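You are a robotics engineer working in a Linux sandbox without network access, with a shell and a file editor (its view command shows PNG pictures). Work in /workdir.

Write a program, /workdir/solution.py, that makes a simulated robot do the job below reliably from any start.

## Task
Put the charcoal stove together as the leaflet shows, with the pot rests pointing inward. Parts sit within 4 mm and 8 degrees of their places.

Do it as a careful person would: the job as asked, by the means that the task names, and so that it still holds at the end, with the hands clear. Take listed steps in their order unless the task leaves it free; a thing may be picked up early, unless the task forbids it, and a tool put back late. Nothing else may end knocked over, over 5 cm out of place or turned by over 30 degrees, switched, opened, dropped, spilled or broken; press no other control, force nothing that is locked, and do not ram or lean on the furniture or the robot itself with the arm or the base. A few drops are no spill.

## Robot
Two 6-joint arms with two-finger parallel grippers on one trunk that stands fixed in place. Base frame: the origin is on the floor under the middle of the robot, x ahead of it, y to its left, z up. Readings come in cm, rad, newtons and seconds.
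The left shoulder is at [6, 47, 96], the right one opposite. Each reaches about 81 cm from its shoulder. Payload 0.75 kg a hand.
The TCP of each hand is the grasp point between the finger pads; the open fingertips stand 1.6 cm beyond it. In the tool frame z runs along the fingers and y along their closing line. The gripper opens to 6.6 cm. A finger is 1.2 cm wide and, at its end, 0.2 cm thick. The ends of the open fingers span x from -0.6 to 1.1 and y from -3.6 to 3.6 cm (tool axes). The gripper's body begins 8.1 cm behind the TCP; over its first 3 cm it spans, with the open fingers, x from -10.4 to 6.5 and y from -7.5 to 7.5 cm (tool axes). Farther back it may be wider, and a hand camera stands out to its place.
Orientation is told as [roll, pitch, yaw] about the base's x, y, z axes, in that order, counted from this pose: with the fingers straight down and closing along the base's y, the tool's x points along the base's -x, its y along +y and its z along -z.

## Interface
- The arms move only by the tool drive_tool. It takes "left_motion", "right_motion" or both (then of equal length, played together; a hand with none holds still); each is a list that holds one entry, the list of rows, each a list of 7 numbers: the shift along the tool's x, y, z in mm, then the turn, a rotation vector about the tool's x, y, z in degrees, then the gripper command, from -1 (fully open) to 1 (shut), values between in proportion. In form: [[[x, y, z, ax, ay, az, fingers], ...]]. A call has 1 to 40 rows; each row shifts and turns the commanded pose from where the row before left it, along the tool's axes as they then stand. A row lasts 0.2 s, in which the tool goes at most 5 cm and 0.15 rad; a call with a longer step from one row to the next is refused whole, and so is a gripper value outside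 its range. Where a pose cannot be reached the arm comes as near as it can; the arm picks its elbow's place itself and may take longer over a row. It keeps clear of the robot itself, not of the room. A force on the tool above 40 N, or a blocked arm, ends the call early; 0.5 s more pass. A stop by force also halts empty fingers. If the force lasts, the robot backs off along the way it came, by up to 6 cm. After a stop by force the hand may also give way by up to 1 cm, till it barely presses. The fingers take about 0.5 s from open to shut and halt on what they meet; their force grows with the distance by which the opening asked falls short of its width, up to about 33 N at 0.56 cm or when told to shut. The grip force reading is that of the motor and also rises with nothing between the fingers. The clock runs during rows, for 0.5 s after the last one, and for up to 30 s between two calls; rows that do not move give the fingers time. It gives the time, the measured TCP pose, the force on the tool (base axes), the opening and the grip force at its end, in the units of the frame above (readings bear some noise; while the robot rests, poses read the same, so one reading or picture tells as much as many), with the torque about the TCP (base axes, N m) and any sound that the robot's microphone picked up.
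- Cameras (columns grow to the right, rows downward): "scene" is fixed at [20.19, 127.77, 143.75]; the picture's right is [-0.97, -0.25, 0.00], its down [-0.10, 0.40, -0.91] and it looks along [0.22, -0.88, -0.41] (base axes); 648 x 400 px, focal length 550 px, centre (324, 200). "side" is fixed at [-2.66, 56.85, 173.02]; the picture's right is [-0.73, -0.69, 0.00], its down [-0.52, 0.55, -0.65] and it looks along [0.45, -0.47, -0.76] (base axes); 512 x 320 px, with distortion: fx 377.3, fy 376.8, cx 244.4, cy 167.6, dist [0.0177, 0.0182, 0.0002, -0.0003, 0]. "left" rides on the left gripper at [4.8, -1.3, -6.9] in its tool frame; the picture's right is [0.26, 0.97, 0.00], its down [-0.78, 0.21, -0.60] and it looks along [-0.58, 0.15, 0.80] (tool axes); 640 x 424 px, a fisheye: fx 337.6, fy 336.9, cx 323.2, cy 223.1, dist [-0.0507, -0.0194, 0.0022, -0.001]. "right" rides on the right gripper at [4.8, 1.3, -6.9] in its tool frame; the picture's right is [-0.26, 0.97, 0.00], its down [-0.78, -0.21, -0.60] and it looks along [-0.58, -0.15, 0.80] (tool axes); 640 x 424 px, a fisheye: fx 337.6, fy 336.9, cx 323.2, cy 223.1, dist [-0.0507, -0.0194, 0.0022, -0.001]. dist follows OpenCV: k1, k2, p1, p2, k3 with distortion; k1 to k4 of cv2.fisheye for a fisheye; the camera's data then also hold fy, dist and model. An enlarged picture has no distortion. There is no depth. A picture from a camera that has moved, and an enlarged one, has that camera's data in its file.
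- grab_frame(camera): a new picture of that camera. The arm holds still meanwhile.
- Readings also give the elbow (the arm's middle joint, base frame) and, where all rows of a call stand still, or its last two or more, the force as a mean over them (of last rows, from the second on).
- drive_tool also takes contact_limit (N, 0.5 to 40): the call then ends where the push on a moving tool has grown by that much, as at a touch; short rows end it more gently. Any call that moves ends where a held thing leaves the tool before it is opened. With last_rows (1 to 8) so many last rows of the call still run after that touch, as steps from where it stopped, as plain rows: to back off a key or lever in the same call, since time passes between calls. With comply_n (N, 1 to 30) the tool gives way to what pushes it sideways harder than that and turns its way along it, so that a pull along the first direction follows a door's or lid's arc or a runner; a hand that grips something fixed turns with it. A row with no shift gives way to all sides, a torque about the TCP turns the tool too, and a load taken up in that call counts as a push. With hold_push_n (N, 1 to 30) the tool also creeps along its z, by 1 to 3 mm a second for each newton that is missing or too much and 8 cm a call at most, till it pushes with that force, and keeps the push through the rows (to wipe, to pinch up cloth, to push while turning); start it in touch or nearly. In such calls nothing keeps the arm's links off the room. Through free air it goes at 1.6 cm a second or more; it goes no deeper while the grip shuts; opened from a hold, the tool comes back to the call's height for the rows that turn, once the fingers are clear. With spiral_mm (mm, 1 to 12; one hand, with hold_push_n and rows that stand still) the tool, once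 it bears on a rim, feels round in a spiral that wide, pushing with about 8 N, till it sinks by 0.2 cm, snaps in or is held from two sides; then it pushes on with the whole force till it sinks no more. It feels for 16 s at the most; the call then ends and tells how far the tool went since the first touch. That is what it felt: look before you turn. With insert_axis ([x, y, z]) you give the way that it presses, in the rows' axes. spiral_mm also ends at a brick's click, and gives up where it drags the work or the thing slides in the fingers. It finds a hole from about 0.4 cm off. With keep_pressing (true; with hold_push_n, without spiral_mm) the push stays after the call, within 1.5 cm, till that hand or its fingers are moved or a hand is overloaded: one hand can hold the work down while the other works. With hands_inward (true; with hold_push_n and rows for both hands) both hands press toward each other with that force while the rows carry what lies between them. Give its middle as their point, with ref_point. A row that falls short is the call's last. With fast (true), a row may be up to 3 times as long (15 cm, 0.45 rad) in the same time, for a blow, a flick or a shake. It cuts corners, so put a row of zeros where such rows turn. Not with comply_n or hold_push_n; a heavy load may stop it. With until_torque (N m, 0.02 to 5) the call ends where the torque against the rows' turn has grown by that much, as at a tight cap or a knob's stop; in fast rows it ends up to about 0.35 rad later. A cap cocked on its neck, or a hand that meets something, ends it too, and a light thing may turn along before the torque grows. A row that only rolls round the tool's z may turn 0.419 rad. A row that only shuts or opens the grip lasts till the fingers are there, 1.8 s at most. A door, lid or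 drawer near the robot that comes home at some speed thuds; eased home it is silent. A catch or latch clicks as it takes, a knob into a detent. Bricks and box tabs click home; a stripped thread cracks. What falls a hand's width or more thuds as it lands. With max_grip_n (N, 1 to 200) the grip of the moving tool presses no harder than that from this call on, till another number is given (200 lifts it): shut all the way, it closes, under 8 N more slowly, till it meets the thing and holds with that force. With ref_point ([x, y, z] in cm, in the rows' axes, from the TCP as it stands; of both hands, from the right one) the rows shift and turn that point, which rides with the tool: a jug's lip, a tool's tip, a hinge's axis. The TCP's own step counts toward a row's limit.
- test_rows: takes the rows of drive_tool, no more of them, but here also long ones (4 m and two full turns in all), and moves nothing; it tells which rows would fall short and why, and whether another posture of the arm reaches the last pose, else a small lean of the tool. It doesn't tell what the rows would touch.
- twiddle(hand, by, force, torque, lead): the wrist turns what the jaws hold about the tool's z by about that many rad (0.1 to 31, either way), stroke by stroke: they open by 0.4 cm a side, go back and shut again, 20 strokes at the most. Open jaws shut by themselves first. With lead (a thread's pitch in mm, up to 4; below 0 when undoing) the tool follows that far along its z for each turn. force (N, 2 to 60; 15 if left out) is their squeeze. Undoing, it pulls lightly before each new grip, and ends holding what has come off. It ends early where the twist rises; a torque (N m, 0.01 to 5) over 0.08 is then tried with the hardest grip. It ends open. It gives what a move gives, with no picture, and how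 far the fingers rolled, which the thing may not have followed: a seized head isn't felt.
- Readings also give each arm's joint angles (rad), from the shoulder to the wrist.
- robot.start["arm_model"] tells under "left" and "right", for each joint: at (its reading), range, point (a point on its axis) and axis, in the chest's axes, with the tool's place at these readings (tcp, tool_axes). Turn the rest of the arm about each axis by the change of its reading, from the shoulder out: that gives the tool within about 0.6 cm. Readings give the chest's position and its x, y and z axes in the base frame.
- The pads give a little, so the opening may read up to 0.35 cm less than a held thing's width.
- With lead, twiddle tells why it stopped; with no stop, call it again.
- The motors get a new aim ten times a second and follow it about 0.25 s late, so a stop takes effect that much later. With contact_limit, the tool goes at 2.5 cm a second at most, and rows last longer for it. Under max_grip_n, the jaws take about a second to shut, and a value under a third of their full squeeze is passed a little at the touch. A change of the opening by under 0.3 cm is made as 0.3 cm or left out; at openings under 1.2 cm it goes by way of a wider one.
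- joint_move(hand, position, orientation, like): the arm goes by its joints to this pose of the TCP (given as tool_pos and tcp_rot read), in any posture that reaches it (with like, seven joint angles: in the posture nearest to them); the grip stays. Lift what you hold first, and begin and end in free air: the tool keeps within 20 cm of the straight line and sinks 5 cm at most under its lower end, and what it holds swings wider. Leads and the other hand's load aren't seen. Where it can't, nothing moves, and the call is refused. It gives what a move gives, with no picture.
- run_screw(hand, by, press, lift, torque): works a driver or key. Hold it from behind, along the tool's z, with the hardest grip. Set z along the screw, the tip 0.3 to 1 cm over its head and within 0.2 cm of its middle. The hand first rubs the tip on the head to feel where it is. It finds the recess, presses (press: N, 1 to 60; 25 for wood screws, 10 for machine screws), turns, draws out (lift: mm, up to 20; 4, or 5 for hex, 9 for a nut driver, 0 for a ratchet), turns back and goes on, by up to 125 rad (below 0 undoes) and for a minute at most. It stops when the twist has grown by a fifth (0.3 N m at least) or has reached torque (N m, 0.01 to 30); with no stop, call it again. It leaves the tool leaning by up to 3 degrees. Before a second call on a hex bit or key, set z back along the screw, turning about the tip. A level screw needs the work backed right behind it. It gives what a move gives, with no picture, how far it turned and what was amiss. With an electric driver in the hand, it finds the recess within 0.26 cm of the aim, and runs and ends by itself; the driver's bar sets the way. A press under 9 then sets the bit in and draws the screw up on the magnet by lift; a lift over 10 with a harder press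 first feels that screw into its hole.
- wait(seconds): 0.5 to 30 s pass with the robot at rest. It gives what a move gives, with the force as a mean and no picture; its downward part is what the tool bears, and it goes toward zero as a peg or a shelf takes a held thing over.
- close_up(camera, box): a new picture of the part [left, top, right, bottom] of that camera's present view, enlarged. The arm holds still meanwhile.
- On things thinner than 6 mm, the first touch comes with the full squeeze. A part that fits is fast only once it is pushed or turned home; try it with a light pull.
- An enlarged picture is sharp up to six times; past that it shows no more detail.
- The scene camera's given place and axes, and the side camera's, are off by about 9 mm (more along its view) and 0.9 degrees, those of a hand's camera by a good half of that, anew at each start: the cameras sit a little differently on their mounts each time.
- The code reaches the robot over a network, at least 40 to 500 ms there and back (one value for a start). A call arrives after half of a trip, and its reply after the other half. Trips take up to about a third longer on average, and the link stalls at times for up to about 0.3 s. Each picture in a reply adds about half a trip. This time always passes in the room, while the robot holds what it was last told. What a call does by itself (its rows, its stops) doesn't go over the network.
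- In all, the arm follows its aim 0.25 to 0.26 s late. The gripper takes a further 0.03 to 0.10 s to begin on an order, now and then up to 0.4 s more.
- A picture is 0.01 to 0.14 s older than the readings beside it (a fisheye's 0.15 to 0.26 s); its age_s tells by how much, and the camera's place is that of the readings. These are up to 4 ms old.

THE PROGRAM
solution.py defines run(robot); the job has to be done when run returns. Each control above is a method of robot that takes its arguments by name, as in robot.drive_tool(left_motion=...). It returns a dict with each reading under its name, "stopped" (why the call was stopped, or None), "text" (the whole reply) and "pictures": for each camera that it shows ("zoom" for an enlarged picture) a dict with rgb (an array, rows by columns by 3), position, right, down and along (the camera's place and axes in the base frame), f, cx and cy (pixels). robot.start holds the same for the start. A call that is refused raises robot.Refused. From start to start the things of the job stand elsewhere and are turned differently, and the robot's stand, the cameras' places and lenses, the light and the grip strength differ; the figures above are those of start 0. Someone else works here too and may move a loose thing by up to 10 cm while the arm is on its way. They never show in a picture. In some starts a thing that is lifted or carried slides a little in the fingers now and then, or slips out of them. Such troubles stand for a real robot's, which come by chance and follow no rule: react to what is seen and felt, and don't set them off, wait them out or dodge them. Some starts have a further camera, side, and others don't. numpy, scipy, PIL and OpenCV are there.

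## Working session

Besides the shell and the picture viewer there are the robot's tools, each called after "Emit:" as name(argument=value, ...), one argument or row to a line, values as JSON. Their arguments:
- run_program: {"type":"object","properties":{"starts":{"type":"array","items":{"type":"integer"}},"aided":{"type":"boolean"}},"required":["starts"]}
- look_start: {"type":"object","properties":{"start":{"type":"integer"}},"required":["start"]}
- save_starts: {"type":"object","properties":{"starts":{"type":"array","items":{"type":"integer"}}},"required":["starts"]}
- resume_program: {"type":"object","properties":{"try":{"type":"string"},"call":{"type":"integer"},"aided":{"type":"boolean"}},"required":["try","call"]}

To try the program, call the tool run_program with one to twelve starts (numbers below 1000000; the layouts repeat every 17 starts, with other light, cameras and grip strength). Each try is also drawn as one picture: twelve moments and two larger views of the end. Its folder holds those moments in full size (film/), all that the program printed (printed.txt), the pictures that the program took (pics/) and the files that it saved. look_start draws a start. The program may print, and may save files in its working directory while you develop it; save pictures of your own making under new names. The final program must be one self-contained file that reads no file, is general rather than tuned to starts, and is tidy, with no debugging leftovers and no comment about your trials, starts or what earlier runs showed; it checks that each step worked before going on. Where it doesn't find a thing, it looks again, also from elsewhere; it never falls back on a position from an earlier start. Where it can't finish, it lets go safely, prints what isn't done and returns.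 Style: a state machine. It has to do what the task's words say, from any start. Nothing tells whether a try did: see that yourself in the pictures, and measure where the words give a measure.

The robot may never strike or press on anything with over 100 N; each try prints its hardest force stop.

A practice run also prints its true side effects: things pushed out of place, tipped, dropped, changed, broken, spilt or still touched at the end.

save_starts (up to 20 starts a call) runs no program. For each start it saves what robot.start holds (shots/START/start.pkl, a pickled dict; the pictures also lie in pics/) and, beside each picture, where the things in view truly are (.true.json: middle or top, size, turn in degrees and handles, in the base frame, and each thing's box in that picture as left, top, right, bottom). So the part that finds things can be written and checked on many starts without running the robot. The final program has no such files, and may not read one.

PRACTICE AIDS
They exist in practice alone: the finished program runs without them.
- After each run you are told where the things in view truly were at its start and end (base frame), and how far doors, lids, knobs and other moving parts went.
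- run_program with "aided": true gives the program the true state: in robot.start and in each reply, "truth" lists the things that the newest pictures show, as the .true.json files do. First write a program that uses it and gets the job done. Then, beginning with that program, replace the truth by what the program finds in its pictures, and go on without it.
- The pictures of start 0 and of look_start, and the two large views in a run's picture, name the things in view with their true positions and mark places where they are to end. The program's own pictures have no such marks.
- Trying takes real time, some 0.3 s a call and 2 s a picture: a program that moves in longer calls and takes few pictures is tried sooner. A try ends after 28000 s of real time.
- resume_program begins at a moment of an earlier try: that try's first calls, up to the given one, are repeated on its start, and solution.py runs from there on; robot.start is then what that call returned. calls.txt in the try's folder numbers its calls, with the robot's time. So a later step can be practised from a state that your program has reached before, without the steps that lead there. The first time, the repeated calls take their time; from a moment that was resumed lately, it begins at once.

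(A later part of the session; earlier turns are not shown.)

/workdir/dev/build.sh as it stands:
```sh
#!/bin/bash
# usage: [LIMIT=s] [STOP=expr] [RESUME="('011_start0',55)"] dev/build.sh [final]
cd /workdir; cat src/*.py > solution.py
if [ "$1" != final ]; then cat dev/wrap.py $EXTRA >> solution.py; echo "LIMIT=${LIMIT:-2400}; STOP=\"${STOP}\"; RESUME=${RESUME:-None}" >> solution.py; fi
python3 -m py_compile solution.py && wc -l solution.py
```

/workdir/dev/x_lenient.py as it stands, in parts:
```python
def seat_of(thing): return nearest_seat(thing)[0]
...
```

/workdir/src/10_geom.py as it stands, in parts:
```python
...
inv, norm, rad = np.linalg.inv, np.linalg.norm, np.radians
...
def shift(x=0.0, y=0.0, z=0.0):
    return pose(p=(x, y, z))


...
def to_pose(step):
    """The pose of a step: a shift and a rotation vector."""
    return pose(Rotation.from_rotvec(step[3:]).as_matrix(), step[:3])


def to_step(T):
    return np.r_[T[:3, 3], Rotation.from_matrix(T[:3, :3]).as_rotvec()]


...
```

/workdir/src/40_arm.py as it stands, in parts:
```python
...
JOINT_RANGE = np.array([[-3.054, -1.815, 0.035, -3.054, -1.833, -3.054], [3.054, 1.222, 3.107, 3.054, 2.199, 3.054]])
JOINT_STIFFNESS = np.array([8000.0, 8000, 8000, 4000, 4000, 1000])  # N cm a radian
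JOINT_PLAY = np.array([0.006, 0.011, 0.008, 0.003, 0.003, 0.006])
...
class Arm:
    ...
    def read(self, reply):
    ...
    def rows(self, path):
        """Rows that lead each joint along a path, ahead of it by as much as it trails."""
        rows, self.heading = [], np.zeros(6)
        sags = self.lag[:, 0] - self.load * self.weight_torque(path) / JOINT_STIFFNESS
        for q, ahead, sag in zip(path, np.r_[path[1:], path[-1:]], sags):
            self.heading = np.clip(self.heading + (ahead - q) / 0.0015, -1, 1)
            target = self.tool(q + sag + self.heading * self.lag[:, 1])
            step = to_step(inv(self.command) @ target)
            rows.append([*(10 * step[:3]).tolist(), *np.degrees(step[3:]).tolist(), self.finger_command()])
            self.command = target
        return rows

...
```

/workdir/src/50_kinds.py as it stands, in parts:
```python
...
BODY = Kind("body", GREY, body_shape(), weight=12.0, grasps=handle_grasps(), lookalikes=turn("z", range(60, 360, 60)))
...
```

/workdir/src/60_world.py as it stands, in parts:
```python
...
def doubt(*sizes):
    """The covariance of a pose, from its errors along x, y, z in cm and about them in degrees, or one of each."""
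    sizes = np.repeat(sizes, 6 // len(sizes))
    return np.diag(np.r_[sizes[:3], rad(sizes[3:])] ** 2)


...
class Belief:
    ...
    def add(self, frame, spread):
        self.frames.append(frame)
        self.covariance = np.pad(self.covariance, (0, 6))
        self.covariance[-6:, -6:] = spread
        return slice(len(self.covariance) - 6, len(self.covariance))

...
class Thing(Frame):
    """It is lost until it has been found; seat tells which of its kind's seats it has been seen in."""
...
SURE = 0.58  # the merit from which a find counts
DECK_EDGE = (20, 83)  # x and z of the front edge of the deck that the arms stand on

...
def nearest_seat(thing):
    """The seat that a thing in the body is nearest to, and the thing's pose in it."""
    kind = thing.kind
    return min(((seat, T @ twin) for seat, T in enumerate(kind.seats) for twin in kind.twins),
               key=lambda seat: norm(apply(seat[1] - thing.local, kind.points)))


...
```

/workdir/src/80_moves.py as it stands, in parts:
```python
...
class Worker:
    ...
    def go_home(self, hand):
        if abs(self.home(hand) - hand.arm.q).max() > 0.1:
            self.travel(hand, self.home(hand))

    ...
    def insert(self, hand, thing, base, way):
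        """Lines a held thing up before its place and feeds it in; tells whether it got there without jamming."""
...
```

```bash
cd /workdir; cat src/70_plan.py src/75_station.py
```

```text
# ---------------------------------------------------------------- planning

STAND_OFF = shift(z=-5.5)  # where the open hand waits before a grasp and after it
LIFT = shift(z=4)
LEAST_PLAY = 1.1  # how much wider than a thing the fingers open at least
REGRASP_COST = 7.0


def ball_middles(poses, balls):
    return balls[..., :3] @ poses[..., :3, :3].swapaxes(-1, -2) + poses[..., None, :3, 3]


def gaps(poses, balls, obstacles, headroom=None):
    """How far each ball is from the nearest obstacle at each of the poses; an obstacle is a kind and its pose."""
    middles = ball_middles(poses, balls)
    room = headroom(middles) if headroom else np.full(middles.shape[:-1], 99.0)
    for kind, T in obstacles:
        near = norm(middles - apply(T, kind.middle), axis=-1) < kind.radius + balls[..., 3] + 3
        room[near] = np.minimum(room[near], kind.distance(apply(inv(T), middles[near])))
    return room - balls[..., 3]


def crowding(tools, balls, obstacles, headroom=None):
    room = (gaps(tools, balls, obstacles, headroom) / (0.6 + 0.5 * np.minimum(balls[..., 3], 2))).min(-1)
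    return np.where(room > 0.05, 8 * np.maximum(1 - room, 0) ** 2, np.inf)


def open_balls(widths):
    return np.array([hand_balls(round(width + LEAST_PLAY, 1)) for width in widths])


def tools_along(ways, grasps):
    """For each way of a thing and each grasp, the tool's poses on it, and last the one where it stands off."""
    tools = ways[:, None] @ grasps[:, None]
    return np.concatenate([tools, tools[:, :, -1:] @ STAND_OFF], axis=2)


def reach_cost(hand, tools):
    q = hand.joints(tools)
    return np.where(np.ptp(q, axis=-2).max(-1) < 1.5, strain(q).max(-1), np.inf)


def placed(things):
    return [(thing.kind, thing.pose) for thing in things]


def footprint(obstacles):
    return np.concatenate([np.zeros((0, 3))] + [apply(T, kind.points) for kind, T in obstacles])[:, :2]


def way_down(T):
    return np.stack([LIFT @ T, T], axis=-3)


@dataclasses.dataclass
class Plan:
    """Which hand takes a thing how, and by which way it puts it down; seat is None for a place on the bench."""
    cost: float
    thing: Thing
    hand: Hand
    grasp: np.ndarray
    width: float
    way: np.ndarray
    seat: object


class Planner:
    def __init__(self, world):
        self.world = world

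    def effort(self, hand, ways, grasps, widths, obstacles):
        """The cost of leading a thing along each way by each grasp."""
        tools = tools_along(ways, grasps)
        cost = reach_cost(hand, tools)
        way, grasp = np.nonzero(np.isfinite(cost))
        cost[way, grasp] += crowding(tools[way, grasp], open_balls(widths)[grasp, None], obstacles,
                                     self.world.headroom).max(-1)
        return cost

    def bench_places(self, thing, keep_clear):
        """Free places on the bench for a thing, and a cost of each that falls with the room around it."""
        kind, world = thing.kind, self.world
        spots = world.SEARCHED[(world.SEARCHED[:, 0] < 62) & (KDTree(world.off_bench).query(world.SEARCHED)[0] > 5)]
        random = np.random.default_rng(0)
        poses = turn("z", random.uniform(0, 360, 3000)) @ random.choice(kind.lies, 3000)
        poses[:, :3, 3] += apply(world.bench.pose, random.choice(spots, 3000))
        taken = KDTree(np.r_[footprint(placed(world.known(thing)) + keep_clear), world.off_bench[:, :2]])
        room = taken.query(ball_middles(poses, kind.points[::6])[..., :2], distance_upper_bound=8)[0].min(1)
        free = np.nonzero(room > 3.5)[0][:400]
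        return poses[free], 2 * np.maximum(1 - room[free] / 8, 0)

    def plan(self, thing, keep_clear, park=False, avoid=()):
        """The cheapest next carry that brings a thing toward a free seat, or with park out of the way.

        Where one grasp doesn't serve at both ends, the thing is set down on the bench and taken anew.
        """
        kind, world, hands = thing.kind, self.world, self.world.hands
        obstacles, holder = placed(world.known(thing)), thing.parent if thing.parent in hands else None
        grasps, widths, costs = kind.grasps, kind.widths, kind.grasp_costs.copy()
        for grasp in avoid:
            costs += 3 * (norm(grasps - grasp, axis=(1, 2)) < 0.1)
        if holder:
            grasps, widths = np.r_[grasps, [inv(thing.local)]], np.r_[widths, holder.arm.opening]
            costs = np.r_[costs, np.inf]
            start = np.full((2, len(grasps)), np.inf)
            start[hands.index(holder), -1] = 0

        def efforts(ways):
            return np.stack([self.effort(hand, ways, grasps, widths, obstacles) for hand in hands], axis=1)

        if not holder:
            start = efforts(np.array([[self.way_out(thing), thing.pose]]))[0] + costs
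        seats = [(seat, twin) for seat in world.free_seats(kind) for twin in kind.twins]
        ways = np.array([world.body.pose @ kind.seats[seat] @ kind.way @ twin for seat, twin in seats])
        ends = efforts(ways)
        totals = start + ends + (np.inf if park else 0)
        if totals.min() > start.min() + ends.min() + REGRASP_COST or np.isinf(totals.min()):
            places, place_costs = self.bench_places(thing, keep_clear)
            stops = np.concatenate([np.stack([reach_cost(hand, tools_along(some, grasps)) for hand in hands], axis=1)
                                    for some in np.array_split(way_down(places), 8)])
            unchecked, direct = np.ones(len(places), bool), totals
            for _ in range(len(places) + 1):
                onward, used = ends.min(0), []
                for _ in range(3):
                    rest = np.minimum((stops + costs + onward).min((1, 2)), 30 if park else np.inf)
                    via = stops + (rest + place_costs + REGRASP_COST)[:, None, None]
                    onward = np.minimum(onward, via.min(0, initial=np.inf))
                    used.append(rest.argmin())
                totals = np.r_[direct, start + via]
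                used = [place for place in used + [(start + via).min((1, 2)).argmin()] if unchecked[place]]
                if not used:
                    break
                stops[used], unchecked[used] = efforts(way_down(places[used])), False
        if np.isinf(totals.min()):
            return None
        end, hand, grasp = np.unravel_index(totals.argmin(), totals.shape)
        way, seat = ((inv(world.body.pose) @ ways[end], seats[end][0]) if end < len(seats)
                     else (way_down(inv(world.bench.pose) @ places[end - len(seats)]), None))
        return Plan(totals.min(), thing, hands[hand], grasps[grasp], widths[grasp], way, seat)

    def way_out(self, thing):
        """The pose at which a thing is free of what it lies on or in."""
        kind, body = thing.kind, self.world.body.pose
        for seat in kind.seats:
            entry, end = (apply(body @ seat @ T, kind.middle) for T in kind.way[1:])
            along = unit(entry - end)
            depth = (entry - thing.middle) @ along
            if 0.3 < depth < norm(entry - end) + 2 and norm(entry - thing.middle - depth * along) < 3:
                return shift(*(depth + 0.8) * along + 0.3 * Z) @ thing.pose
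        return LIFT @ thing.pose

    def route(self, hand, goal):
        """Postures by which a hand, with what it holds, gets to a goal clear of everything."""
        arm, held = hand.arm, self.world.held(hand)
        balls, found = hand_balls(round(arm.opening, 1)), []
        if held:
            balls = np.r_[balls, np.pad(apply(held.local, held.kind.points[::3]), ((0, 0), (0, 1)))]
        heights = [hand.tool(q)[2, 3] for q in (arm.q, goal)]
        for level in (None, *(max(heights) + np.array([0, 3, 6, 10, 14, 18, 23]))):
            vias = [] if level is None else [arm.raised(q, level - z) for q, z in zip((arm.q, goal), heights)]
            corners = np.array([arm.q, *vias, goal])
            tools = hand.tool(resample(corners, np.linspace(0, 1, len(corners)), np.linspace(0, 1, 30 * len(corners))))
            room = gaps(tools, balls, placed(self.world.known(held)), self.world.headroom)
            middles = ball_middles(tools, balls)
            wanted = np.minimum(3, np.min([room[k] + 0.3 * norm(middles - middles[k], axis=-1) for k in (0, -1)], 0))
            lack = (1 - (room + 0.3) / (np.maximum(wanted, 0) + 0.3)).clip(0)[room < wanted - 0.05].max(initial=0)
            found.append((row_times(tools, 20).sum() + 150 * lack ** 2, lack, corners[1:]))
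        _, lack, corners = min(found, key=first)
        if lack > 0.8:
            raise Trouble("no free way for the %s hand" % hand.name)
        return corners

    def viewpoint(self, hands, point, distance, but, avoid=()):
        """A hand and a posture in which its camera has a good sight of a point, away from some places of it."""
        world, found = self.world, []
        turns = np.array([turn("z", azimuth) @ turn("y", 180 - tilt) @ turn("z", azimuth + roll)
                          for tilt in (0, 20, 40) for azimuth in range(0, 360 if tilt else 1, 45)
                          for roll in range(0, 360, 30)])
        for hand in hands:
            eye, other = hand.camera.local[:3, 3], world.other(hand)
            tools = shift(*point) @ turns @ shift(*-eye - distance * unit(np.array([-0.36, -0.07 * hand.arm.sign, 1])))
            q = hand.joints(tools)
            eyes = tools[:, :3, :3] @ eye + tools[:, :3, 3]
            room = gaps(tools, hand_balls(FULLY_OPEN), placed(world.known()), world.headroom).min(1)
            apart = norm(arm_points(hand, q)[:, :, None] - arm_points(other, other.arm.q), axis=-1).min((1, 2))
            cost = (strain(q) + 0.5 * abs(q - hand.arm.q).max(1) + 12 * (unit(eyes - point)[:, 2] - 0.88) ** 2
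                    + np.where((room > 4) & (apart > 19), 0, np.inf)
                    + sum(5 * np.maximum(1 - norm(eyes - place, axis=1) / 15, 0) for place in avoid))
            for k in np.argsort(cost)[:25]:
                back = inv(tools[k] @ hand.camera.local)
                screens = apply(back @ hand.camera.pose, world.screens(hand, *but))
                unseen = hidden(apply(back, point + 3 * np.array([X, Y, -X, -Y, 0 * Z])), screens).mean()
                found.append((cost[k] + 6 * unseen, hand, q[k]))
        cost, hand, q = min(found, key=first)
        if np.isinf(cost):
            raise Trouble("no place to look from")
        return hand, q


def arm_points(hand, q):
    """Points along the forearm and the hand."""
    elbow, wrist, tip = (hand.arm.frames(q)[k][..., :3, 3] for k in (2, 3, 6))
    return np.stack([elbow, (elbow + wrist) / 2, wrist, (wrist + tip) / 2, tip], axis=-2)


# ---------------------------------------------------------------- where the body should stand

MIRROR = np.diag([1.0, -1, 1, 1])


@functools.cache
def seat_tools(kind, seat):
    """The tool's ways to a seat that pass the parts fitted before, in the body's frame, and the cost of each."""
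    fitted = [(BODY, np.eye(4))] + [(other, T) for other in LEAFLET[:LEAFLET.index(kind) + 1] for T in other.seats
                                    if T is not kind.seats[seat]]
    tools = tools_along(kind.seats[seat] @ kind.way @ kind.twins[:, None], kind.grasps)
    cost = kind.grasp_costs + crowding(tools, open_balls(kind.widths)[:, None], fitted).max(-1)
    return tools[cost < cost.min() + 5], cost[cost < cost.min() + 5]


def work_cost(world, stations, kinds):
    """How hard it is to fill the free seats of these kinds with the body at each of the stations."""
    total = np.zeros(len(stations))
    for kind in kinds:
        for seat, thing in zip(world.free_seats(kind), world.loose(kind)):
            tools, cost = seat_tools(kind, seat)
            nearer = min(world.hands, key=lambda hand: norm(hand.arm.shoulder - thing.middle))
            total += np.min([(reach_cost(hand, stations[:, None, None] @ tools) + cost).min(1)
                             + 3 * REGRASP_COST * (hand is not nearer) for hand in world.hands], axis=0).clip(0, 40)
    return total


def handle_holds(planner, way):
    """The cost of carrying the body along a way, and each hand's grasp of a handle."""
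    world, total, holds = planner.world, 0.0, {}
    for hand in world.hands:
        grasps = BODY.grasps if world.body.pose[1, 1] * hand.arm.sign < 0 else MIRROR @ BODY.grasps @ MIRROR
        cost = planner.effort(hand, way[None, ::-1], grasps, BODY.widths, [])[0] + BODY.grasp_costs
        cost += crowding(way[0] @ grasps, open_balls(BODY.widths), placed(world.known()))
        total, holds[hand] = total + cost.min(), grasps[cost.argmin()]
    return total, holds


def way_to_station(planner, kinds):
    """The body's way to where the seats of these kinds are in good reach, or None if it may as well stay."""
    world, here = planner.world, planner.world.body.pose
    spots = np.mgrid[36:52:2, -8:9:2, 0:1].reshape(3, -1).T
    spots = apply(world.bench.pose, spots[KDTree(world.off_bench).query(spots)[0] > 12])
    stations = np.array([here] + [shift(*spot) @ turn("z", yaw_of(here) + yaw)
                                  for spot in spots for yaw in range(-63, 64, 9)])
    cost = np.concatenate([work_cost(world, some, kinds) for some in np.array_split(stations, 10)])
    cost[1:] += [3 + 0.2 * norm((T - here)[:3, 3]) + 0.03 * angle_between(T, here) for T in stations[1:]]
    found = [(cost[0], None)]
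    for k in np.argsort(cost)[:60]:
        way = np.array([blend(here, stations[k], t) for t in np.linspace(0, 1, 5)])
        blocking = in_the_way(world, [(BODY, T) for T in way])
        if all(thing.kind in LEAFLET for thing in blocking):
            found.append((cost[k] + 4 * len(blocking) + 0.1 * handle_holds(planner, way)[0], way))
    return min(found, key=first)[1]


def in_the_way(world, swept):
    """The things on the bench that these shapes would come too near."""
    tree = KDTree(footprint(swept))
    return [thing for thing in world.known(world.body)
            if thing.parent is not world.body and tree.query(footprint(placed([thing])))[0].min() < 1.8]
```

```bash
cd /workdir; cat src/80_moves.py src/90_job.py
```

```text
# ---------------------------------------------------------------- moves

def fingers_down(x, y, z, lean=0):
    return shift(x, y, z) @ turn("y", 180 - lean)


def off_course(T, wanted, points, direction):
    """How far points at the pose T are beside their wanted places, and how far short of them along a direction."""
    errors = apply(wanted, points) - apply(T, points)
    short = errors @ direction
    return norm(errors - short[:, None] * direction, axis=1).max(), short.mean()


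class Worker:
    """The moves that the job is made of, each guided by the hands' cameras."""

    def __init__(self, robot):
        self.rig = Rig(robot)
        self.world = World(robot, self.rig.arms)
        self.planner = Planner(self.world)

    def home(self, hand):
        return hand.arm.joints(fingers_down(21, -46 * hand.arm.sign, 109))

    def go_home(self, hand):
        if abs(self.home(hand) - hand.arm.q).max() > 0.1:
            self.travel(hand, self.home(hand))

    def travel(self, hand, q):
        self.rig.move({hand.arm: self.planner.route(hand, within_range(q))})

    def glide(self, targets, speed=6.0, free=True):
        """Takes hands to poses along straight lines."""
        routes = {}
        for hand, T in targets.items():
            q = hand.joints(np.array([blend(hand.pose, T, t) for t in np.linspace(0, 1, 9)]))
            routes[hand.arm] = within_range(np.unwrap(np.r_[[hand.arm.q], q[1:]], axis=0)[1:])
        self.rig.move(routes, speed, free)

    def keep_in_sight(self, hand, things):
        """Looks; a thing that should show and doesn't is lost. Tells of each whether it was in sight."""
        seen = self.world.look(hand, things)
        for thing, there in zip(things, seen):
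            if there is False and thing.parent is not hand:
                raise Missing(thing)
        return seen

    def aim(self, point, distance, hands=None, but=(), avoid=()):
        """Turns a free hand's camera on a point."""
        free = [hand for hand in self.world.hands if not self.world.held(hand)]
        hand, q = self.planner.viewpoint(hands or free, point, distance, but, avoid)
        if self.world.other(hand) in free:
            self.go_home(self.world.other(hand))
        self.travel(hand, q)
        if hand.arm.asked_opening < FULLY_OPEN:
            self.rig.set_fingers({hand.arm: FULLY_OPEN})
        return hand

    def inspect(self, thing, hands=None, looks=1):
        """Tells whether a thing is about where it is believed to be, from some places if need be."""
        eyes, seen = [], 0
        for _ in range(looks + 2):
            hand = self.aim(apply(thing.pose, thing.kind.focus), 16 + thing.kind.radius, hands, [thing], eyes)
            eyes.append(hand.camera.pose[:3, 3])
            if thing.parent is self.world.body:
                view = self.world.view(hand)
                if self.world.measure(hand, view, thing.parent) is False:
                    raise Missing(thing.parent)
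                seen += bool(self.world.measure(hand, view, thing))
            else:
                seen += bool(self.world.look(hand, [thing])[0])
            if seen == looks:
                return True
        return seen > 0

    def confirm(self, thing, point, lies):
        """Takes a close look at a point and makes sure of the thing there."""
        world, eyes = self.world, []
        spots = world.SEARCHED[norm((world.SEARCHED - point)[:, :2], axis=1) < 8]
        for _ in range(2):
            hand = self.aim(point, 19 + thing.kind.radius, but=[thing], avoid=eyes)
            eyes.append(hand.camera.pose[:3, 3])
            view = world.view(hand)
            worth, match, local = world.find(hand, view, thing, lies, spots)
            if worth > SURE:
                world.settle(hand, thing, match, local)
                return True
        thing.lost = True
        return False

    def search(self, thing):
        """Looks for a lost thing, first around where it was last."""
        world, eyes = self.world, []
        last = np.r_[thing.middle[:2], world.bench.local[2, 3] + 3]
        grid = [np.r_[x, y, last[2]] for x in (36, 56) for y in (-40, -15, 15, 42)]
        for point in [last, last] + sorted(grid, key=lambda point: norm(point - last)):
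            hand = self.aim(point, 32, avoid=eyes)
            eyes.append(hand.camera.pose[:3, 3])
            view = world.view(hand)
            for lies in (thing.kind.lies[:1], thing.kind.lies)[:1 + (thing.kind in LEAFLET)]:
                worth, _, local = world.find(hand, view, thing, lies, world.SEARCHED)
                if worth > 0.48 and self.confirm(thing, apply(world.bench.pose @ local, thing.kind.middle), lies):
                    return True
        return False

    def reach_for(self, hand, thing, grasp, width):
        """Brings the open fingers round a thing."""
        obstacles, tips = placed(self.world.known()), np.array([[0.35, 1, 1.6], [0.35, -1, 1.6]])
        opening = min((width + play for play in (2.4, 1.7, LEAST_PLAY)), key=lambda opening: crowding(
            thing.pose @ grasp, hand_balls(round(opening, 1)), obstacles, self.world.headroom) - 0.1 * opening)
        self.rig.set_fingers({hand.arm: opening})
        self.travel(hand, hand.joints(thing.pose @ grasp @ STAND_OFF))
        self.keep_in_sight(hand, [thing])
        for back, tries, tolerance in ((2.4, 3, 0.25), (0, 5, 0.14)):
            for _ in range(tries):
                self.glide({hand: thing.pose @ grasp @ shift(z=-back)})
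                self.keep_in_sight(hand, [thing])
                beside, short = off_course(hand.pose, thing.pose @ grasp @ shift(z=-back), tips, hand.pose[:3, 2])
                if beside < tolerance and abs(short) < 0.2 + back / 3:
                    break
            if max(beside, abs(short) - back / 3) > 0.5:
                raise Trouble("the fingers don't get round the " + thing.kind.name)

    def grip(self, hands, width):
        self.rig.set_fingers({hand.arm: 0 for hand in hands})
        if not all(-0.55 < hand.arm.opening - width < 0.5 for hand in hands):
            raise Trouble("the grip has missed")

    def lead(self, hand, thing, T, **how):
        """Takes a held thing to a pose."""
        self.glide({hand: T @ inv(thing.local)}, **how)

    def watch(self, hand, thing, base):
        """Sees how a held thing lies in the fingers, and where it is before the body."""
        thing.loosen(0.003 * thing.leeway())
        self.keep_in_sight(hand, [thing] + [base] * isinstance(base, Thing))

    def insert(self, hand, thing, base, way):
        """Lines a held thing up before its place and feeds it in; tells whether it got there without jamming."""
        kind, (entry, end) = thing.kind, way[-2:]
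        travel = apply(end, kind.middle) - apply(entry, kind.middle)
        depth = apply(entry, kind.points) @ unit(travel)
        front = kind.points[depth > depth.max() - 1]

        def go(T, free):
            self.lead(hand, thing, base.pose @ T, speed=4, free=free)
            self.watch(hand, thing, base)
            return off_course(inv(base.pose) @ thing.pose, T, front, unit(travel))

        go(shift(*-0.6 * unit(travel)) @ entry, True)
        for _ in range(8):
            beside, short = go(entry, True)
            if beside < (kind.tolerance if isinstance(base, Thing) else 1) and abs(short) < 0.3:
                break
        for done in np.linspace(min(1.0 / norm(travel), 1), 1, int(np.ceil(norm(travel) / 2.2 + 0.3))):
            for _ in range(3):
                beside, short = go(blend(entry, end, done), False)
                if short > 0.4 or short < 0.2 and beside < 0.2 + 2 * kind.tolerance:
                    break
            if short > 0.4:
                return False
        return True

    def let_go(self, hands):
        """Opens the fingers a little and draws them off."""
        self.rig.set_fingers({hand.arm: hand.arm.opening + LEAST_PLAY for hand in hands})
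        for hand in hands:
            hand.arm.load = 0.0
        self.glide({hand: hand.pose @ STAND_OFF for hand in hands})


# ---------------------------------------------------------------- the job

class Job(Worker):
    """A state machine: each state is a method that gives the next one, or None at the end."""
    SURVEY = [(21, 40, 110, 0), (24, 14, 110, 8), (41, 30, 108, 0), (44, 46, 108, 0)]
    MOST_STEPS, MOST_TROUBLES = 200, 24

    def __init__(self, robot):
        super().__init__(robot)
        self.plan, self.body_way, self.trouble = None, None, None
        self.troubles, self.failed_grasps, self.body_placed, self.reviewed = 0, [], False, False

    def run(self):
        state = self.survey
        for _ in range(self.MOST_STEPS):
            try:
                state = state()
            except (Trouble, self.rig.robot.Refused) as trouble:
                print("Trouble:", trouble)
                self.trouble, self.troubles = trouble, self.troubles + 1
                state = self.recover if self.troubles < self.MOST_TROUBLES else None
            if state is None:
                break
        self.finish()

    def survey(self):
        """Looks over the bench with both hands, and then at each thing closely."""
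        world, views = self.world, []
        for x, y, z, lean in self.SURVEY:
            self.rig.move({arm: arm.joints(fingers_down(x, -y * arm.sign, z, lean)) for arm in self.rig.arms})
            for hand in world.hands:
                if hand.wood is None:
                    world.calibrate(hand)
                view = world.view(hand)
                views.append((hand, hand.arm.q, view))
                for thing in world.known():
                    world.measure(hand, view, thing)
                for thing in world.things:
                    if thing.lost:
                        worth, match, local = world.find(hand, view, thing, thing.kind.lies[:1], world.SEARCHED)
                        if worth > SURE + 0.04:
                            world.settle(hand, thing, match, local)
        self.rig.move({hand.arm: self.home(hand) for hand in world.hands})
        for thing in world.things:
            if thing.lost or not self.confirm(thing, thing.middle, thing.kind.lies[:1]):
                self.search(thing)
        for thing in world.known():
            if isinstance(thing.kind, Rack):
                world.unpack(thing)
        if world.body.lost:
            return None
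        world.chart(views)
        return self.choose

    def choose(self):
        """Works out what comes next in the leaflet's order, and what has to make room for it first."""
        world = self.world
        kind = next((kind for kind in LEAFLET if world.free_seats(kind)), None)
        if kind is None:
            return None if self.reviewed else self.review
        for thing in world.things:
            if thing.lost and thing.kind in (BODY, kind) and not self.search(thing):
                return None
        if not self.body_placed and self.body_way is None:
            self.body_way = way_to_station(self.planner, FROM_ABOVE)
            self.body_placed = self.body_way is None
        body_path = [] if self.body_placed else [(BODY, T) for T in self.body_way]
        mouth_path = [(part, world.body.pose @ part.seats[seat] @ T) for part in (PAN, SHUTTER)
                      for seat in world.free_seats(part) for T in part.way]
        blocking = [thing for thing in in_the_way(world, mouth_path or body_path)
                    if thing.kind in LEAFLET and thing.kind not in (PAN, SHUTTER)]
        if body_path and not mouth_path and not blocking:
            return self.move_body
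        plans = [self.planner.plan(thing, mouth_path + body_path, bool(blocking), self.failed_grasps)
                 for thing in blocking or world.loose(kind)]
        self.plan = min(filter(None, plans), key=lambda plan: plan.cost, default=None)
        return self.plan and self.pick

    def pick(self):
        """Takes the planned thing up."""
        thing, hand = self.plan.thing, self.plan.hand
        self.go_home(self.world.other(hand))
        self.reach_for(hand, thing, self.plan.grasp, self.plan.width)
        free = self.planner.way_out(thing)
        self.grip([hand], self.plan.width)
        thing.hand_to(hand)
        thing.loosen(0.3 * thing.leeway())
        hand.arm.load = thing.kind.weight
        self.lead(hand, thing, free)
        if not self.world.look(hand, [thing])[0]:
            raise Trouble("the %s doesn't show in the fingers" % thing.kind.name)
        return self.put

    def put(self):
        """Carries the held thing to its seat, or to its place on the bench, and lets it go there."""
        thing, hand, way = self.plan.thing, self.plan.hand, self.plan.way
        base = self.world.bench if self.plan.seat is None else self.world.body
        self.travel(hand, hand.joints(base.pose @ way[0] @ inv(thing.local)))
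        self.watch(hand, thing, base)
        for _ in range(4):
            if self.insert(hand, thing, base, way):
                break
        else:
            raise Trouble("the %s doesn't go in" % thing.kind.name)
        thing.hand_to(base)
        if self.plan.seat is None:
            thing.put(base, way[-1], upright_doubt(thing.kind, way[-1], 0.5, 0.5, 0.03, 0.2, 0.2, 4))
        else:
            thing.put(base, nearest_seat(thing)[1], thing.leeway())
        self.let_go([hand])
        return self.check

    def check(self):
        """Makes sure that the thing lies where it was put."""
        thing = self.plan.thing
        if not self.inspect(thing, [self.plan.hand]):
            raise Missing(thing)
        thing.seat = seat_of(thing) if thing.parent is self.world.body else None
        return self.choose

    def move_body(self):
        """Carries the body by both handles to where the arms reach into it."""
        world, body, hands = self.world, self.world.body, self.world.hands
        holds = handle_holds(self.planner, self.body_way)[1]
        for hand in hands:
            self.go_home(hand)
        for hand in hands:
            self.reach_for(hand, body, holds[hand], BODY.widths[0])
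        self.grip(hands, BODY.widths[0])
        start, station, hover = body.pose, self.body_way[-1], shift(z=0.9)
        holds = {hand: inv(start) @ hand.pose for hand in hands}
        self.body_way = None
        for T, share, free in ([(hover @ start, 0.5, True)] * 2
                               + [(hover @ blend(start, station, t), 0.5, True) for t in np.linspace(0.2, 1, 5)]
                               + [(station, 0, False)]):
            for hand in hands:
                hand.arm.load = share * BODY.weight
            self.glide({hand: T @ holds[hand] for hand in hands}, 4, free)
            body.put(world.bench, shift(*T[:2, 3]) @ turn("z", yaw_of(T)), body.leeway())
        self.let_go(hands)
        if not self.inspect(body):
            raise Missing(body)
        self.body_placed = norm((body.pose - station)[:3, 3]) < 1.5 and angle_between(body.pose, station) < 6
        return self.choose

    def review(self):
        """Looks at every part once more."""
        self.reviewed = True
        return self.choose

    def recover(self):
        """Gets the hands free after a trouble and finds out what it has changed."""
        return None

    def finish(self):
        for hand in self.world.hands:
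            self.go_home(hand)
        undone = [kind.name for kind in LEAFLET for _ in self.world.free_seats(kind)]
        print("Not fitted: " + ", ".join(undone) if undone else "The stove is put together.")


def run(robot):
    Job(robot).run()
```

View /workdir/start0/pics/000_scene.png

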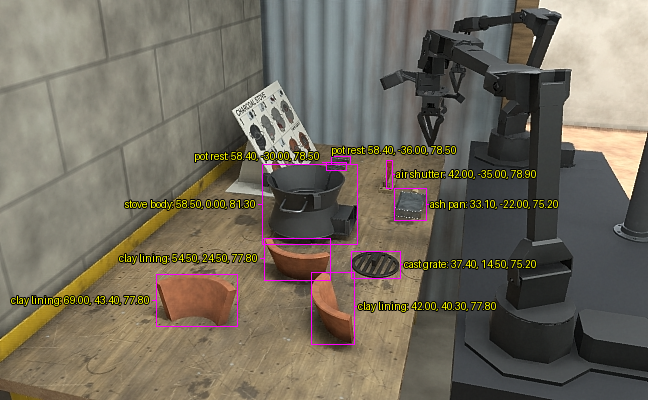

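```bash
cd /workdir; cat dev/lib.py dev/show.py dev/cmp.py dev/p_plan.py dev/p_st.py dev/x_lenient.py
```

```text
"""loads src/*.py for offline use"""
import sys,pickle,glob,json,time,os
for _f in sorted(glob.glob('/workdir/src/*.py')): exec(compile(open(_f).read(),_f,'exec'))
sys.path.insert(0,'/workdir/dev')
from mont import mont
np.set_printoptions(precision=2,suppress=True,linewidth=200)
NONE=np.zeros((0,3,3))
def bright(v,sc=1): return cv2.resize((255*(v.rgb/255)**.65).astype(np.uint8),None,fx=sc,fy=sc,interpolation=cv2.INTER_CUBIC)
def draw(im,v,sh,T,screens=NONE,col=(0,255,0)):
    sc=im.shape[0]/v.rgb.shape[0]
    for u,w in np.rint((Trace(v,sh,T,screens,3000).pixels+.5)*sc-.5).astype(int):
        if 0<=w<im.shape[0] and 0<=u<im.shape[1]: im[w,u]=col
    return im
def truth(s):
    out={}
    for f in glob.glob(f'/workdir/shots/{s}/pics/*.true.json'):
        for t in json.load(open(f))['things']: out[tuple(t['centre'])]=t
    return list(out.values())
def unpack(p):
    return {**p,'rgb':cv2.imdecode(p['rgb'],1)} if p['rgb'].ndim<3 else p
def records(run):
    out={}
    with open(f'/workdir/runs/{run}/views.pkl','rb') as f:
        for _ in range(100000):
            try: r=pickle.load(f)
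            except Exception: break
            out.setdefault(r[0],{})[r[1]]=r[2:]
    return out
def kind_of(name,rack=False): return [k for k in [*LAID_OUT,*LEAFLET,SHUTTER_STAND,REST_STAND] if k.name==name and isinstance(k,Rack)==rack][0]
def view_of(rec):
    v=View(unpack(rec['pic'][0]),rec['pic'][1]);h,op,cam=rec['before'][:3]
    v.cover(apply(inv(cam),fingers_shape(round(op,1)).triangles),4);return v
def load_state(run,n):
    class U(pickle.Unpickler):
        def persistent_load(s,i): return eval(i)
    name,d=U(open(f'/workdir/runs/{run}/state_{n}.pkl','rb')).load();J=Job.__new__(Job);J.__dict__.update(d);return name,J
def moves(run):
    out=[]
    with open(f'/workdir/runs/{run}/moves.pkl','rb') as f:
        for _ in range(100000):
            try: out.append(pickle.load(f))
            except Exception: break
    return out
_st0=pickle.load(open('/workdir/shots/0/start.pkl','rb'));ARMS={n:Arm(n,_st0) for n in('right','left')}
"""show.py run cols scale n[:x0,y0,x1,y1][b|c|r] ...   (b: before, c: colours, r: raw)"""
from lib import *
import re
run,cols,sc=sys.argv[1],int(sys.argv[2]),float(sys.argv[3]);R=records(run);ims=[]
for a in sys.argv[4:]:
    if '_' in a: R=records(a);continue
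    n,crop,mode=re.match(r'(\d+)(?::([\d,]+))?(\w*)',a).groups();n=max(k for k in R if k<=int(n) and 'pic' in R[k]);rec=R[n];v=view_of(rec)
    h,op,cam,T,things=rec['before' if mode=='b' or 'after' not in rec else 'after'];im=bright(v,sc)
    if mode=='c': im=cv2.resize(np.array([[200,180,120],[90,90,255],[255,0,0]],np.uint8)[v.colours]*~v.covered[...,None],None,fx=sc,fy=sc)
    elif mode!='r':
        tri=[apply(T,kind_of(k,r).shape.triangles) for k,r,T in things]
        for i,(k,r,T) in enumerate(things): draw(im,v,kind_of(k,r).shape,T,np.concatenate([NONE]+tri[:i]+tri[i+1:]),(0,255,0) if k=='body' else (0,255,255))
    if crop: x0,y0,x1,y1=(int(int(c)*sc) for c in crop.split(','));im=im[y0:y1,x0:x1].copy()
    cv2.putText(im,f'{n} {h[0]}',(4,16),0,.55,(255,255,0),1);ims.append(im)
mont(ims,cols,'/workdir/pics/a.png')
"""cmp.py run kind n0 n1 [step]: estimate vs truth, relative to the body"""
from lib import *
NAMES={'shutter':'air shutter','ash pan':'ash pan','grate':'cast grate','lining':'clay lining','pot rest':'pot rest','body':'stove body'}
R=records(sys.argv[1]);kn=sys.argv[2];K=kind_of(kn);b=None;c=0
for n in sorted(R):
    tr=R[n]['pic'][2];b=([t for t in tr if t['name']=='stove body'] or [b])[0]
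    if not int(sys.argv[3])<=n<=int(sys.argv[4]) or 'after' not in R[n]: continue
    c+=1
    if c%int((sys.argv[5:] or [1])[0]): continue
    h,op,cam,T,things=R[n]['after'];B=T@cam@[t for k,r,t in things if k=='body'][0];P=T@cam@min([t for k,r,t in things if k==kn],key=lambda t:norm(apply(t,K.middle)))
    m=apply(P,K.middle);c_=[t for t in tr if t['name']==NAMES[kn]]
    if not c_: continue
    t=min(c_,key=lambda t:norm(t['centre']-m));L=inv(B)@P;TB=shift(*b['centre'])@turn('z',b['yaw']+90)@shift(.5,0,-7.3)
    print(n,'est',apply(L,K.middle),'o',L[:3,3],Rotation.from_matrix(L[:3,:3]).as_euler('zyx',True).round(1),'true',apply(inv(TB),t['centre']),t['yaw']-b['yaw'],t['tilt'],'body',b['centre'],b['yaw'],b['tilt'])
import os;os.environ['OPENBLAS_NUM_THREADS']='1'
from lib import *
def true_world(s):
    class R: start=pickle.load(open(f'/workdir/shots/{s}/start.pkl','rb'))
    rig=Rig(R);W=World(R,rig.arms);W.bench.local=shift(z=74)
    def add(k,T): W.things.append(Thing(W.belief,k,W.bench,T,doubt(.1,.1)))
    tr=truth(s)
    for t in tr:
        n=t['name'];P=shift(*t['centre'][:2]);y=t.get('yaw',t.get('turn',t.get('yaw_deg',0)))
        if n=='stove body': add(BODY,P@shift(.5))
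        if n=='clay lining': add(LINING,P@turn('z',y)@shift(-6.8))
        if n=='cast grate': add(GRATE,P@turn('z',y+90))
        if n=='ash pan': add(PAN,P@turn('z',y+90))
        if n=='air shutter': add(SHUTTER,P@shift(z=1.2));add(SHUTTER_STAND,P)
        if n=='pot rest': add(REST,P@shift(2.6,0,1.17))
    add(REST_STAND,shift(*np.mean([x.local[:2,3] for x in W.all(REST)],0)))
    S=W.SEARCHED;W.off_bench=S[(S[:,0]<W.body.pose[0,3]-29)|(S[:,0]>70)]
    W.fence=ConvexHull(np.r_[footprint(placed(W.known())),[h.arm.shoulder[:2] for h in W.hands]]).equations
    return W
if __name__=='__main__':
  for s in map(int,sys.argv[1:]):
    W=true_world(s);P=Planner(W);out=[];t=time.time()
    def do(p):
        x=p.thing;out.append(f"{x.kind.name[-5:-2]}{p.hand.name[0].upper()}{'' if p.seat is not None else '*'}{p.cost:.0f}")
        if p.seat is None: x.local=p.way[-1]
        else: x.parent,x.local,x.seat=W.body,x.kind.seats[p.seat],p.seat
    way=way_to_station(P,[GRATE,LINING,REST]);sw=[(BODY,T) for T in way];co=[(PAN,W.body.pose@PAN.seats[0]@T) for T in PAN.way]
    for k in LEAFLET:
        kc=(co if k is PAN else [])+(sw if k in(PAN,SHUTTER,GRATE) else [])
        if k in(PAN,GRATE):
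            for x in in_the_way(W,co if k is PAN else sw):
                if x.kind is not PAN: do(P.plan(x,kc,True))
        if k is GRATE: W.body.local=shift(z=-74)@way[-1];kc=[];out.append('B(%.0f,%.0f,%.0f)'%(*way[-1][:2,3],yaw_of(way[-1])))
        for _ in range(9):
            ps=[p for p in(P.plan(x,kc) for x in W.loose(k)) if p]
            if not ps: break
            do(min(ps,key=lambda p:p.cost))
        if W.loose(k): out.append('FAIL'+str([(x.middle.round()[:2],round(yaw_of(x.pose))) for x in W.loose(k)]))
    print(s,*out,'%.0fs'%(time.time()-t),flush=True)
from p_plan import *
W=true_world(0)
def costs(S): return np.array([(reach_cost(W.hands[k is LINING],S[:,None,None]@seat_tools(k,s)[0])+seat_tools(k,s)[1]).min(1) for k in (LINING,REST) for s in range(3)]).T.clip(0,40)
for x in (34,36,38,40,42,44):
    for yaws in (range(-28,29,7),range(-70,-29,8),range(30,71,8)):
        C=[(y,a) for y in range(-10,13,2) for a in yaws];S=np.array([shift(x,y,74)@turn('z',a) for y,a in C]);c=costs(S);i=c.sum(1).argmin()
        print(x,C[i],c[i].round(1))
for s in range(17):
    W=true_world(s);print(s,W.body.pose[:2,3],[(x.kind.name[:1],*x.middle[:2].round().astype(int).tolist(),round(yaw_of(x.pose))) for x in W.things if x.kind in(LINING,GRATE,PAN)])
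def seat_of(thing): return nearest_seat(thing)[0]
@_patch(Worker, 'insert')
def _(old, J, h, x, base, way):
    r = old(J, h, x, base, way)
    if r and x.kind is PAN:
        for d in (.2, .4, .6, .8):
            J.lead(h, x, base.pose @ shift(d) @ way[-1], speed=4, free=False); J.watch(h, x, base)
            LOG('PUSH', d, [(t['centre'], t['tilt']) for t in SPY.truth if t['name'] in ('ash pan', 'stove body')])
    return r
```

```bash
cd /workdir; python3 - <<'E'
import re
def sub(f,a,b):
    s=open(f).read(); assert s.count(a)==1,(f,a,s.count(a)); open(f,'w').write(s.replace(a,b))
sub('src/60_world.py','DECK_EDGE = (20, 83)','DECK_EDGE = (17.8, 83.5)')
sub('src/40_arm.py','[8000.0, 8000, 8000, 4000, 4000, 1000]','[4300.0, 26500, 22700, 7800, 3700, 1040]')
sub('src/40_arm.py','''            step = to_step(inv(self.command) @ target)
''','''            step = to_step(inv(self.command) @ target)
            step /= max(1.0, norm(step[:3]) / 4.8, norm(step[3:]) / 0.145)
''')
sub('src/40_arm.py','''            self.command = target
        return rows''','''            self.command = self.command @ to_pose(step)
        return rows''')
sub('src/90_job.py','''        for hand in self.world.hands:
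            self.go_home(hand)
        undone''','''        undone''')
open('dev/x_lenient.py','w').write('def seat_of(thing): return nearest_seat(thing)[0]\n')
sub('dev/p_plan.py',"W.bench.local=shift(z=74)\n    def add(k,T): W.things.append(Thing(W.belief,k,W.bench,T,doubt(.1,.1)))",
"W.bench.local=shift(z=74);W.things=[]\n    def add(k,T): x=Thing(k,W.bench);x.local=T;x.lost=False;W.things.insert(0 if k is BODY else 99,x)")
open('dev/ed.py','w').write('''def sub(f,a,b):
    import glob
    f=(glob.glob('/workdir/src/%s*'%f) or [f])[0];s=open(f).read(); assert s.count(a)==1,(f,a[:60],s.count(a)); open(f,'w').write(s.replace(a,b))
''')
E
LIMIT=1500 EXTRA=dev/x_lenient.py dev/build.sh
```

```text
1885 solution.py
```

Emit:
run_program(
  starts=[1,4,9,3],
  aided=true,
)

```text
start 1: the program ran to its end; ended at 529 s after 384 calls; force stops 0; side effects: st rest0 is still touched; picture: runs/014_start1/film.png
truly, at the start (base frame, cm): ash pan middle [34.6, -10.7, 75.2], turned 177.0 degrees; air shutter middle [37.0, -35.0, 78.9], turned -90.0 degrees; cast grate middle [32.5, 16.6, 75.2], turned -100.0 degrees; clay lining middle [51.5, 22.4, 77.8], turned -96.0 degrees; clay lining middle [55.3, 42.3, 77.8], turned -18.0 degrees; clay lining middle [36.7, 50.2, 77.8], turned -50.0 degrees; pot rest middle [53.4, -24.0, 78.5], turned 0.0 degrees; pot rest middle [53.4, -30.0, 78.5], turned 0.0 degrees; pot rest middle [53.4, -36.0, 78.5], turned 0.0 degrees; stove body middle [53.5, 0.0, 81.3], turned -90.0 degrees
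truly, at the end (base frame, cm): ash pan middle [29.8, -8.3, 77.8], turned -53.0 degrees; air shutter middle [25.4, -11.6, 79.9], turned 126.0 degrees; cast grate middle [35.6, -4.2, 83.2], turned -54.0 degrees; clay lining middle [30.2, -7.9, 86.4], turned -144.0 degrees; clay lining middle [41.3, -6.7, 86.4], turned -26.0 degrees; clay lining middle [34.9, 2.4, 86.4], turned 95.0 degrees; pot rest middle [36.5, -12.4, 92.1], turned -84.0 degrees; pot rest middle [53.4, -30.0, 78.5], turned 0.0 degrees; pot rest middle [53.4, -36.0, 78.5], turned 0.0 degrees; stove body middle [35.1, -4.6, 81.3], turned -54.0 degrees
Trouble: the pot rest doesn't go in
Not fitted: pot rest, pot rest, pot rest

start 4: the program ran to its end; ended at 362 s after 200 calls; force stops 0; side effects: none; picture: runs/014_start4/film.png
truly, at the start (base frame, cm): ash pan middle [38.6, -22.0, 75.2], turned -105.0 degrees; air shutter middle [37.0, -35.0, 78.9], turned -90.0 degrees; cast grate middle [35.0, 22.4, 75.2], turned 177.0 degrees; clay lining middle [60.6, 22.7, 77.8], turned -67.0 degrees; clay lining middle [55.0, 39.2, 77.8], turned 134.0 degrees; clay lining middle [35.0, 39.8, 77.8], turned -20.0 degrees; pot rest middle [53.4, -24.0, 78.5], turned 0.0 degrees; pot rest middle [53.4, -30.0, 78.5], turned 0.0 degrees; pot rest middle [53.4, -36.0, 78.5], turned 0.0 degrees; stove body middle [53.5, 0.0, 81.3], turned -90.0 degrees
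truly, at the end (base frame, cm): ash pan middle [30.4, -7.1, 77.8], turned -45.0 degrees; air shutter middle [26.5, -10.7, 79.9], turned 134.0 degrees; cast grate middle [34.1, 14.0, 75.2], turned 178.0 degrees; clay lining middle [60.6, 22.7, 77.8], turned -67.0 degrees; clay lining middle [55.0, 39.2, 77.8], turned 134.0 degrees; clay lining middle [35.0, 39.8, 77.8], turned -20.0 degrees; pot rest middle [53.4, -24.0, 78.5], turned 0.0 degrees; pot rest middle [53.4, -30.0, 78.5], turned 0.0 degrees; pot rest middle [53.4, -36.0, 78.5], turned 0.0 degrees; stove body middle [35.2, -2.5, 81.3], turned -46.0 degrees
Trouble: the grate isn't where it was
Not fitted: grate, lining, lining, lining, pot rest, pot rest, pot rest

start 9: the program ran to its end; ended at 236 s after 125 calls; force stops 0; side effects: st pan is still touched; picture: runs/014_start9/film.png
truly, at the start (base frame, cm): ash pan middle [32.2, -14.2, 75.2], turned 178.0 degrees; air shutter middle [37.0, -35.0, 78.9], turned -90.0 degrees; cast grate middle [33.7, 22.1, 75.2], turned -81.0 degrees; clay lining middle [59.7, 24.5, 77.8], turned 103.0 degrees; clay lining middle [62.4, 38.6, 77.8], turned -96.0 degrees; clay lining middle [36.4, 46.2, 77.8], turned 158.0 degrees; pot rest middle [53.4, -24.0, 78.5], turned 0.0 degrees; pot rest middle [53.4, -30.0, 78.5], turned 0.0 degrees; pot rest middle [53.4, -36.0, 78.5], turned 0.0 degrees; stove body middle [53.5, 0.0, 81.3], turned -90.0 degrees
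truly, at the end (base frame, cm): ash pan middle [44.3, -0.1, 77.4], turned -90.0 degrees; air shutter middle [37.0, -35.0, 78.9], turned -90.0 degrees; cast grate middle [33.7, 22.1, 75.2], turned -81.0 degrees; clay lining middle [59.7, 24.5, 77.8], turned 103.0 degrees; clay lining middle [62.4, 38.6, 77.8], turned -96.0 degrees; clay lining middle [36.4, 46.2, 77.8], turned 158.0 degrees; pot rest middle [53.4, -24.0, 78.5], turned 0.0 degrees; pot rest middle [53.4, -30.0, 78.5], turned 0.0 degrees; pot rest middle [53.4, -36.0, 78.5], turned 0.0 degrees; stove body middle [53.5, 0.0, 81.3], turned -90.0 degrees
Trouble: the ash pan doesn't go in
Not fitted: ash pan, shutter, grate, lining, lining, lining, pot rest, pot rest, pot rest

start 3: the program ran to its end; ended at 121 s after 55 calls; force stops 0; side effects: st grate is still touched; picture: runs/014_start3/film.png
truly, at the start (base frame, cm): ash pan middle [38.6, -24.8, 75.2], turned -88.0 degrees; air shutter middle [37.0, -40.0, 78.9], turned -90.0 degrees; cast grate middle [31.4, 0.7, 75.2], turned -154.0 degrees; clay lining middle [61.6, 21.3, 77.8], turned -65.0 degrees; clay lining middle [46.4, 32.2, 77.8], turned -176.0 degrees; clay lining middle [32.3, 27.2, 77.8], turned -33.0 degrees; pot rest middle [53.4, -29.0, 78.5], turned 0.0 degrees; pot rest middle [53.4, -35.0, 78.5], turned 0.0 degrees; pot rest middle [53.4, -41.0, 78.5], turned 0.0 degrees; stove body middle [53.5, -5.0, 81.3], turned -90.0 degrees
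truly, at the end (base frame, cm): ash pan middle [38.6, -24.8, 75.2], turned -88.0 degrees; air shutter middle [37.0, -40.0, 78.9], turned -90.0 degrees; cast grate middle [24.1, -46.0, 75.9], turned -34.0 degrees; clay lining middle [61.6, 21.3, 77.8], turned -65.0 degrees; clay lining middle [46.4, 32.2, 77.8], turned -176.0 degrees; clay lining middle [32.3, 27.2, 77.8], turned -33.0 degrees; pot rest middle [53.4, -29.0, 78.5], turned 0.0 degrees; pot rest middle [53.4, -35.0, 78.5], turned 0.0 degrees; pot rest middle [53.4, -41.0, 78.5], turned 0.0 degrees
Trouble: right hand out of reach, approached as far as the arm can
Not fitted: ash pan, shutter, grate, lining, lining, lining, pot rest, pot rest, pot rest
```

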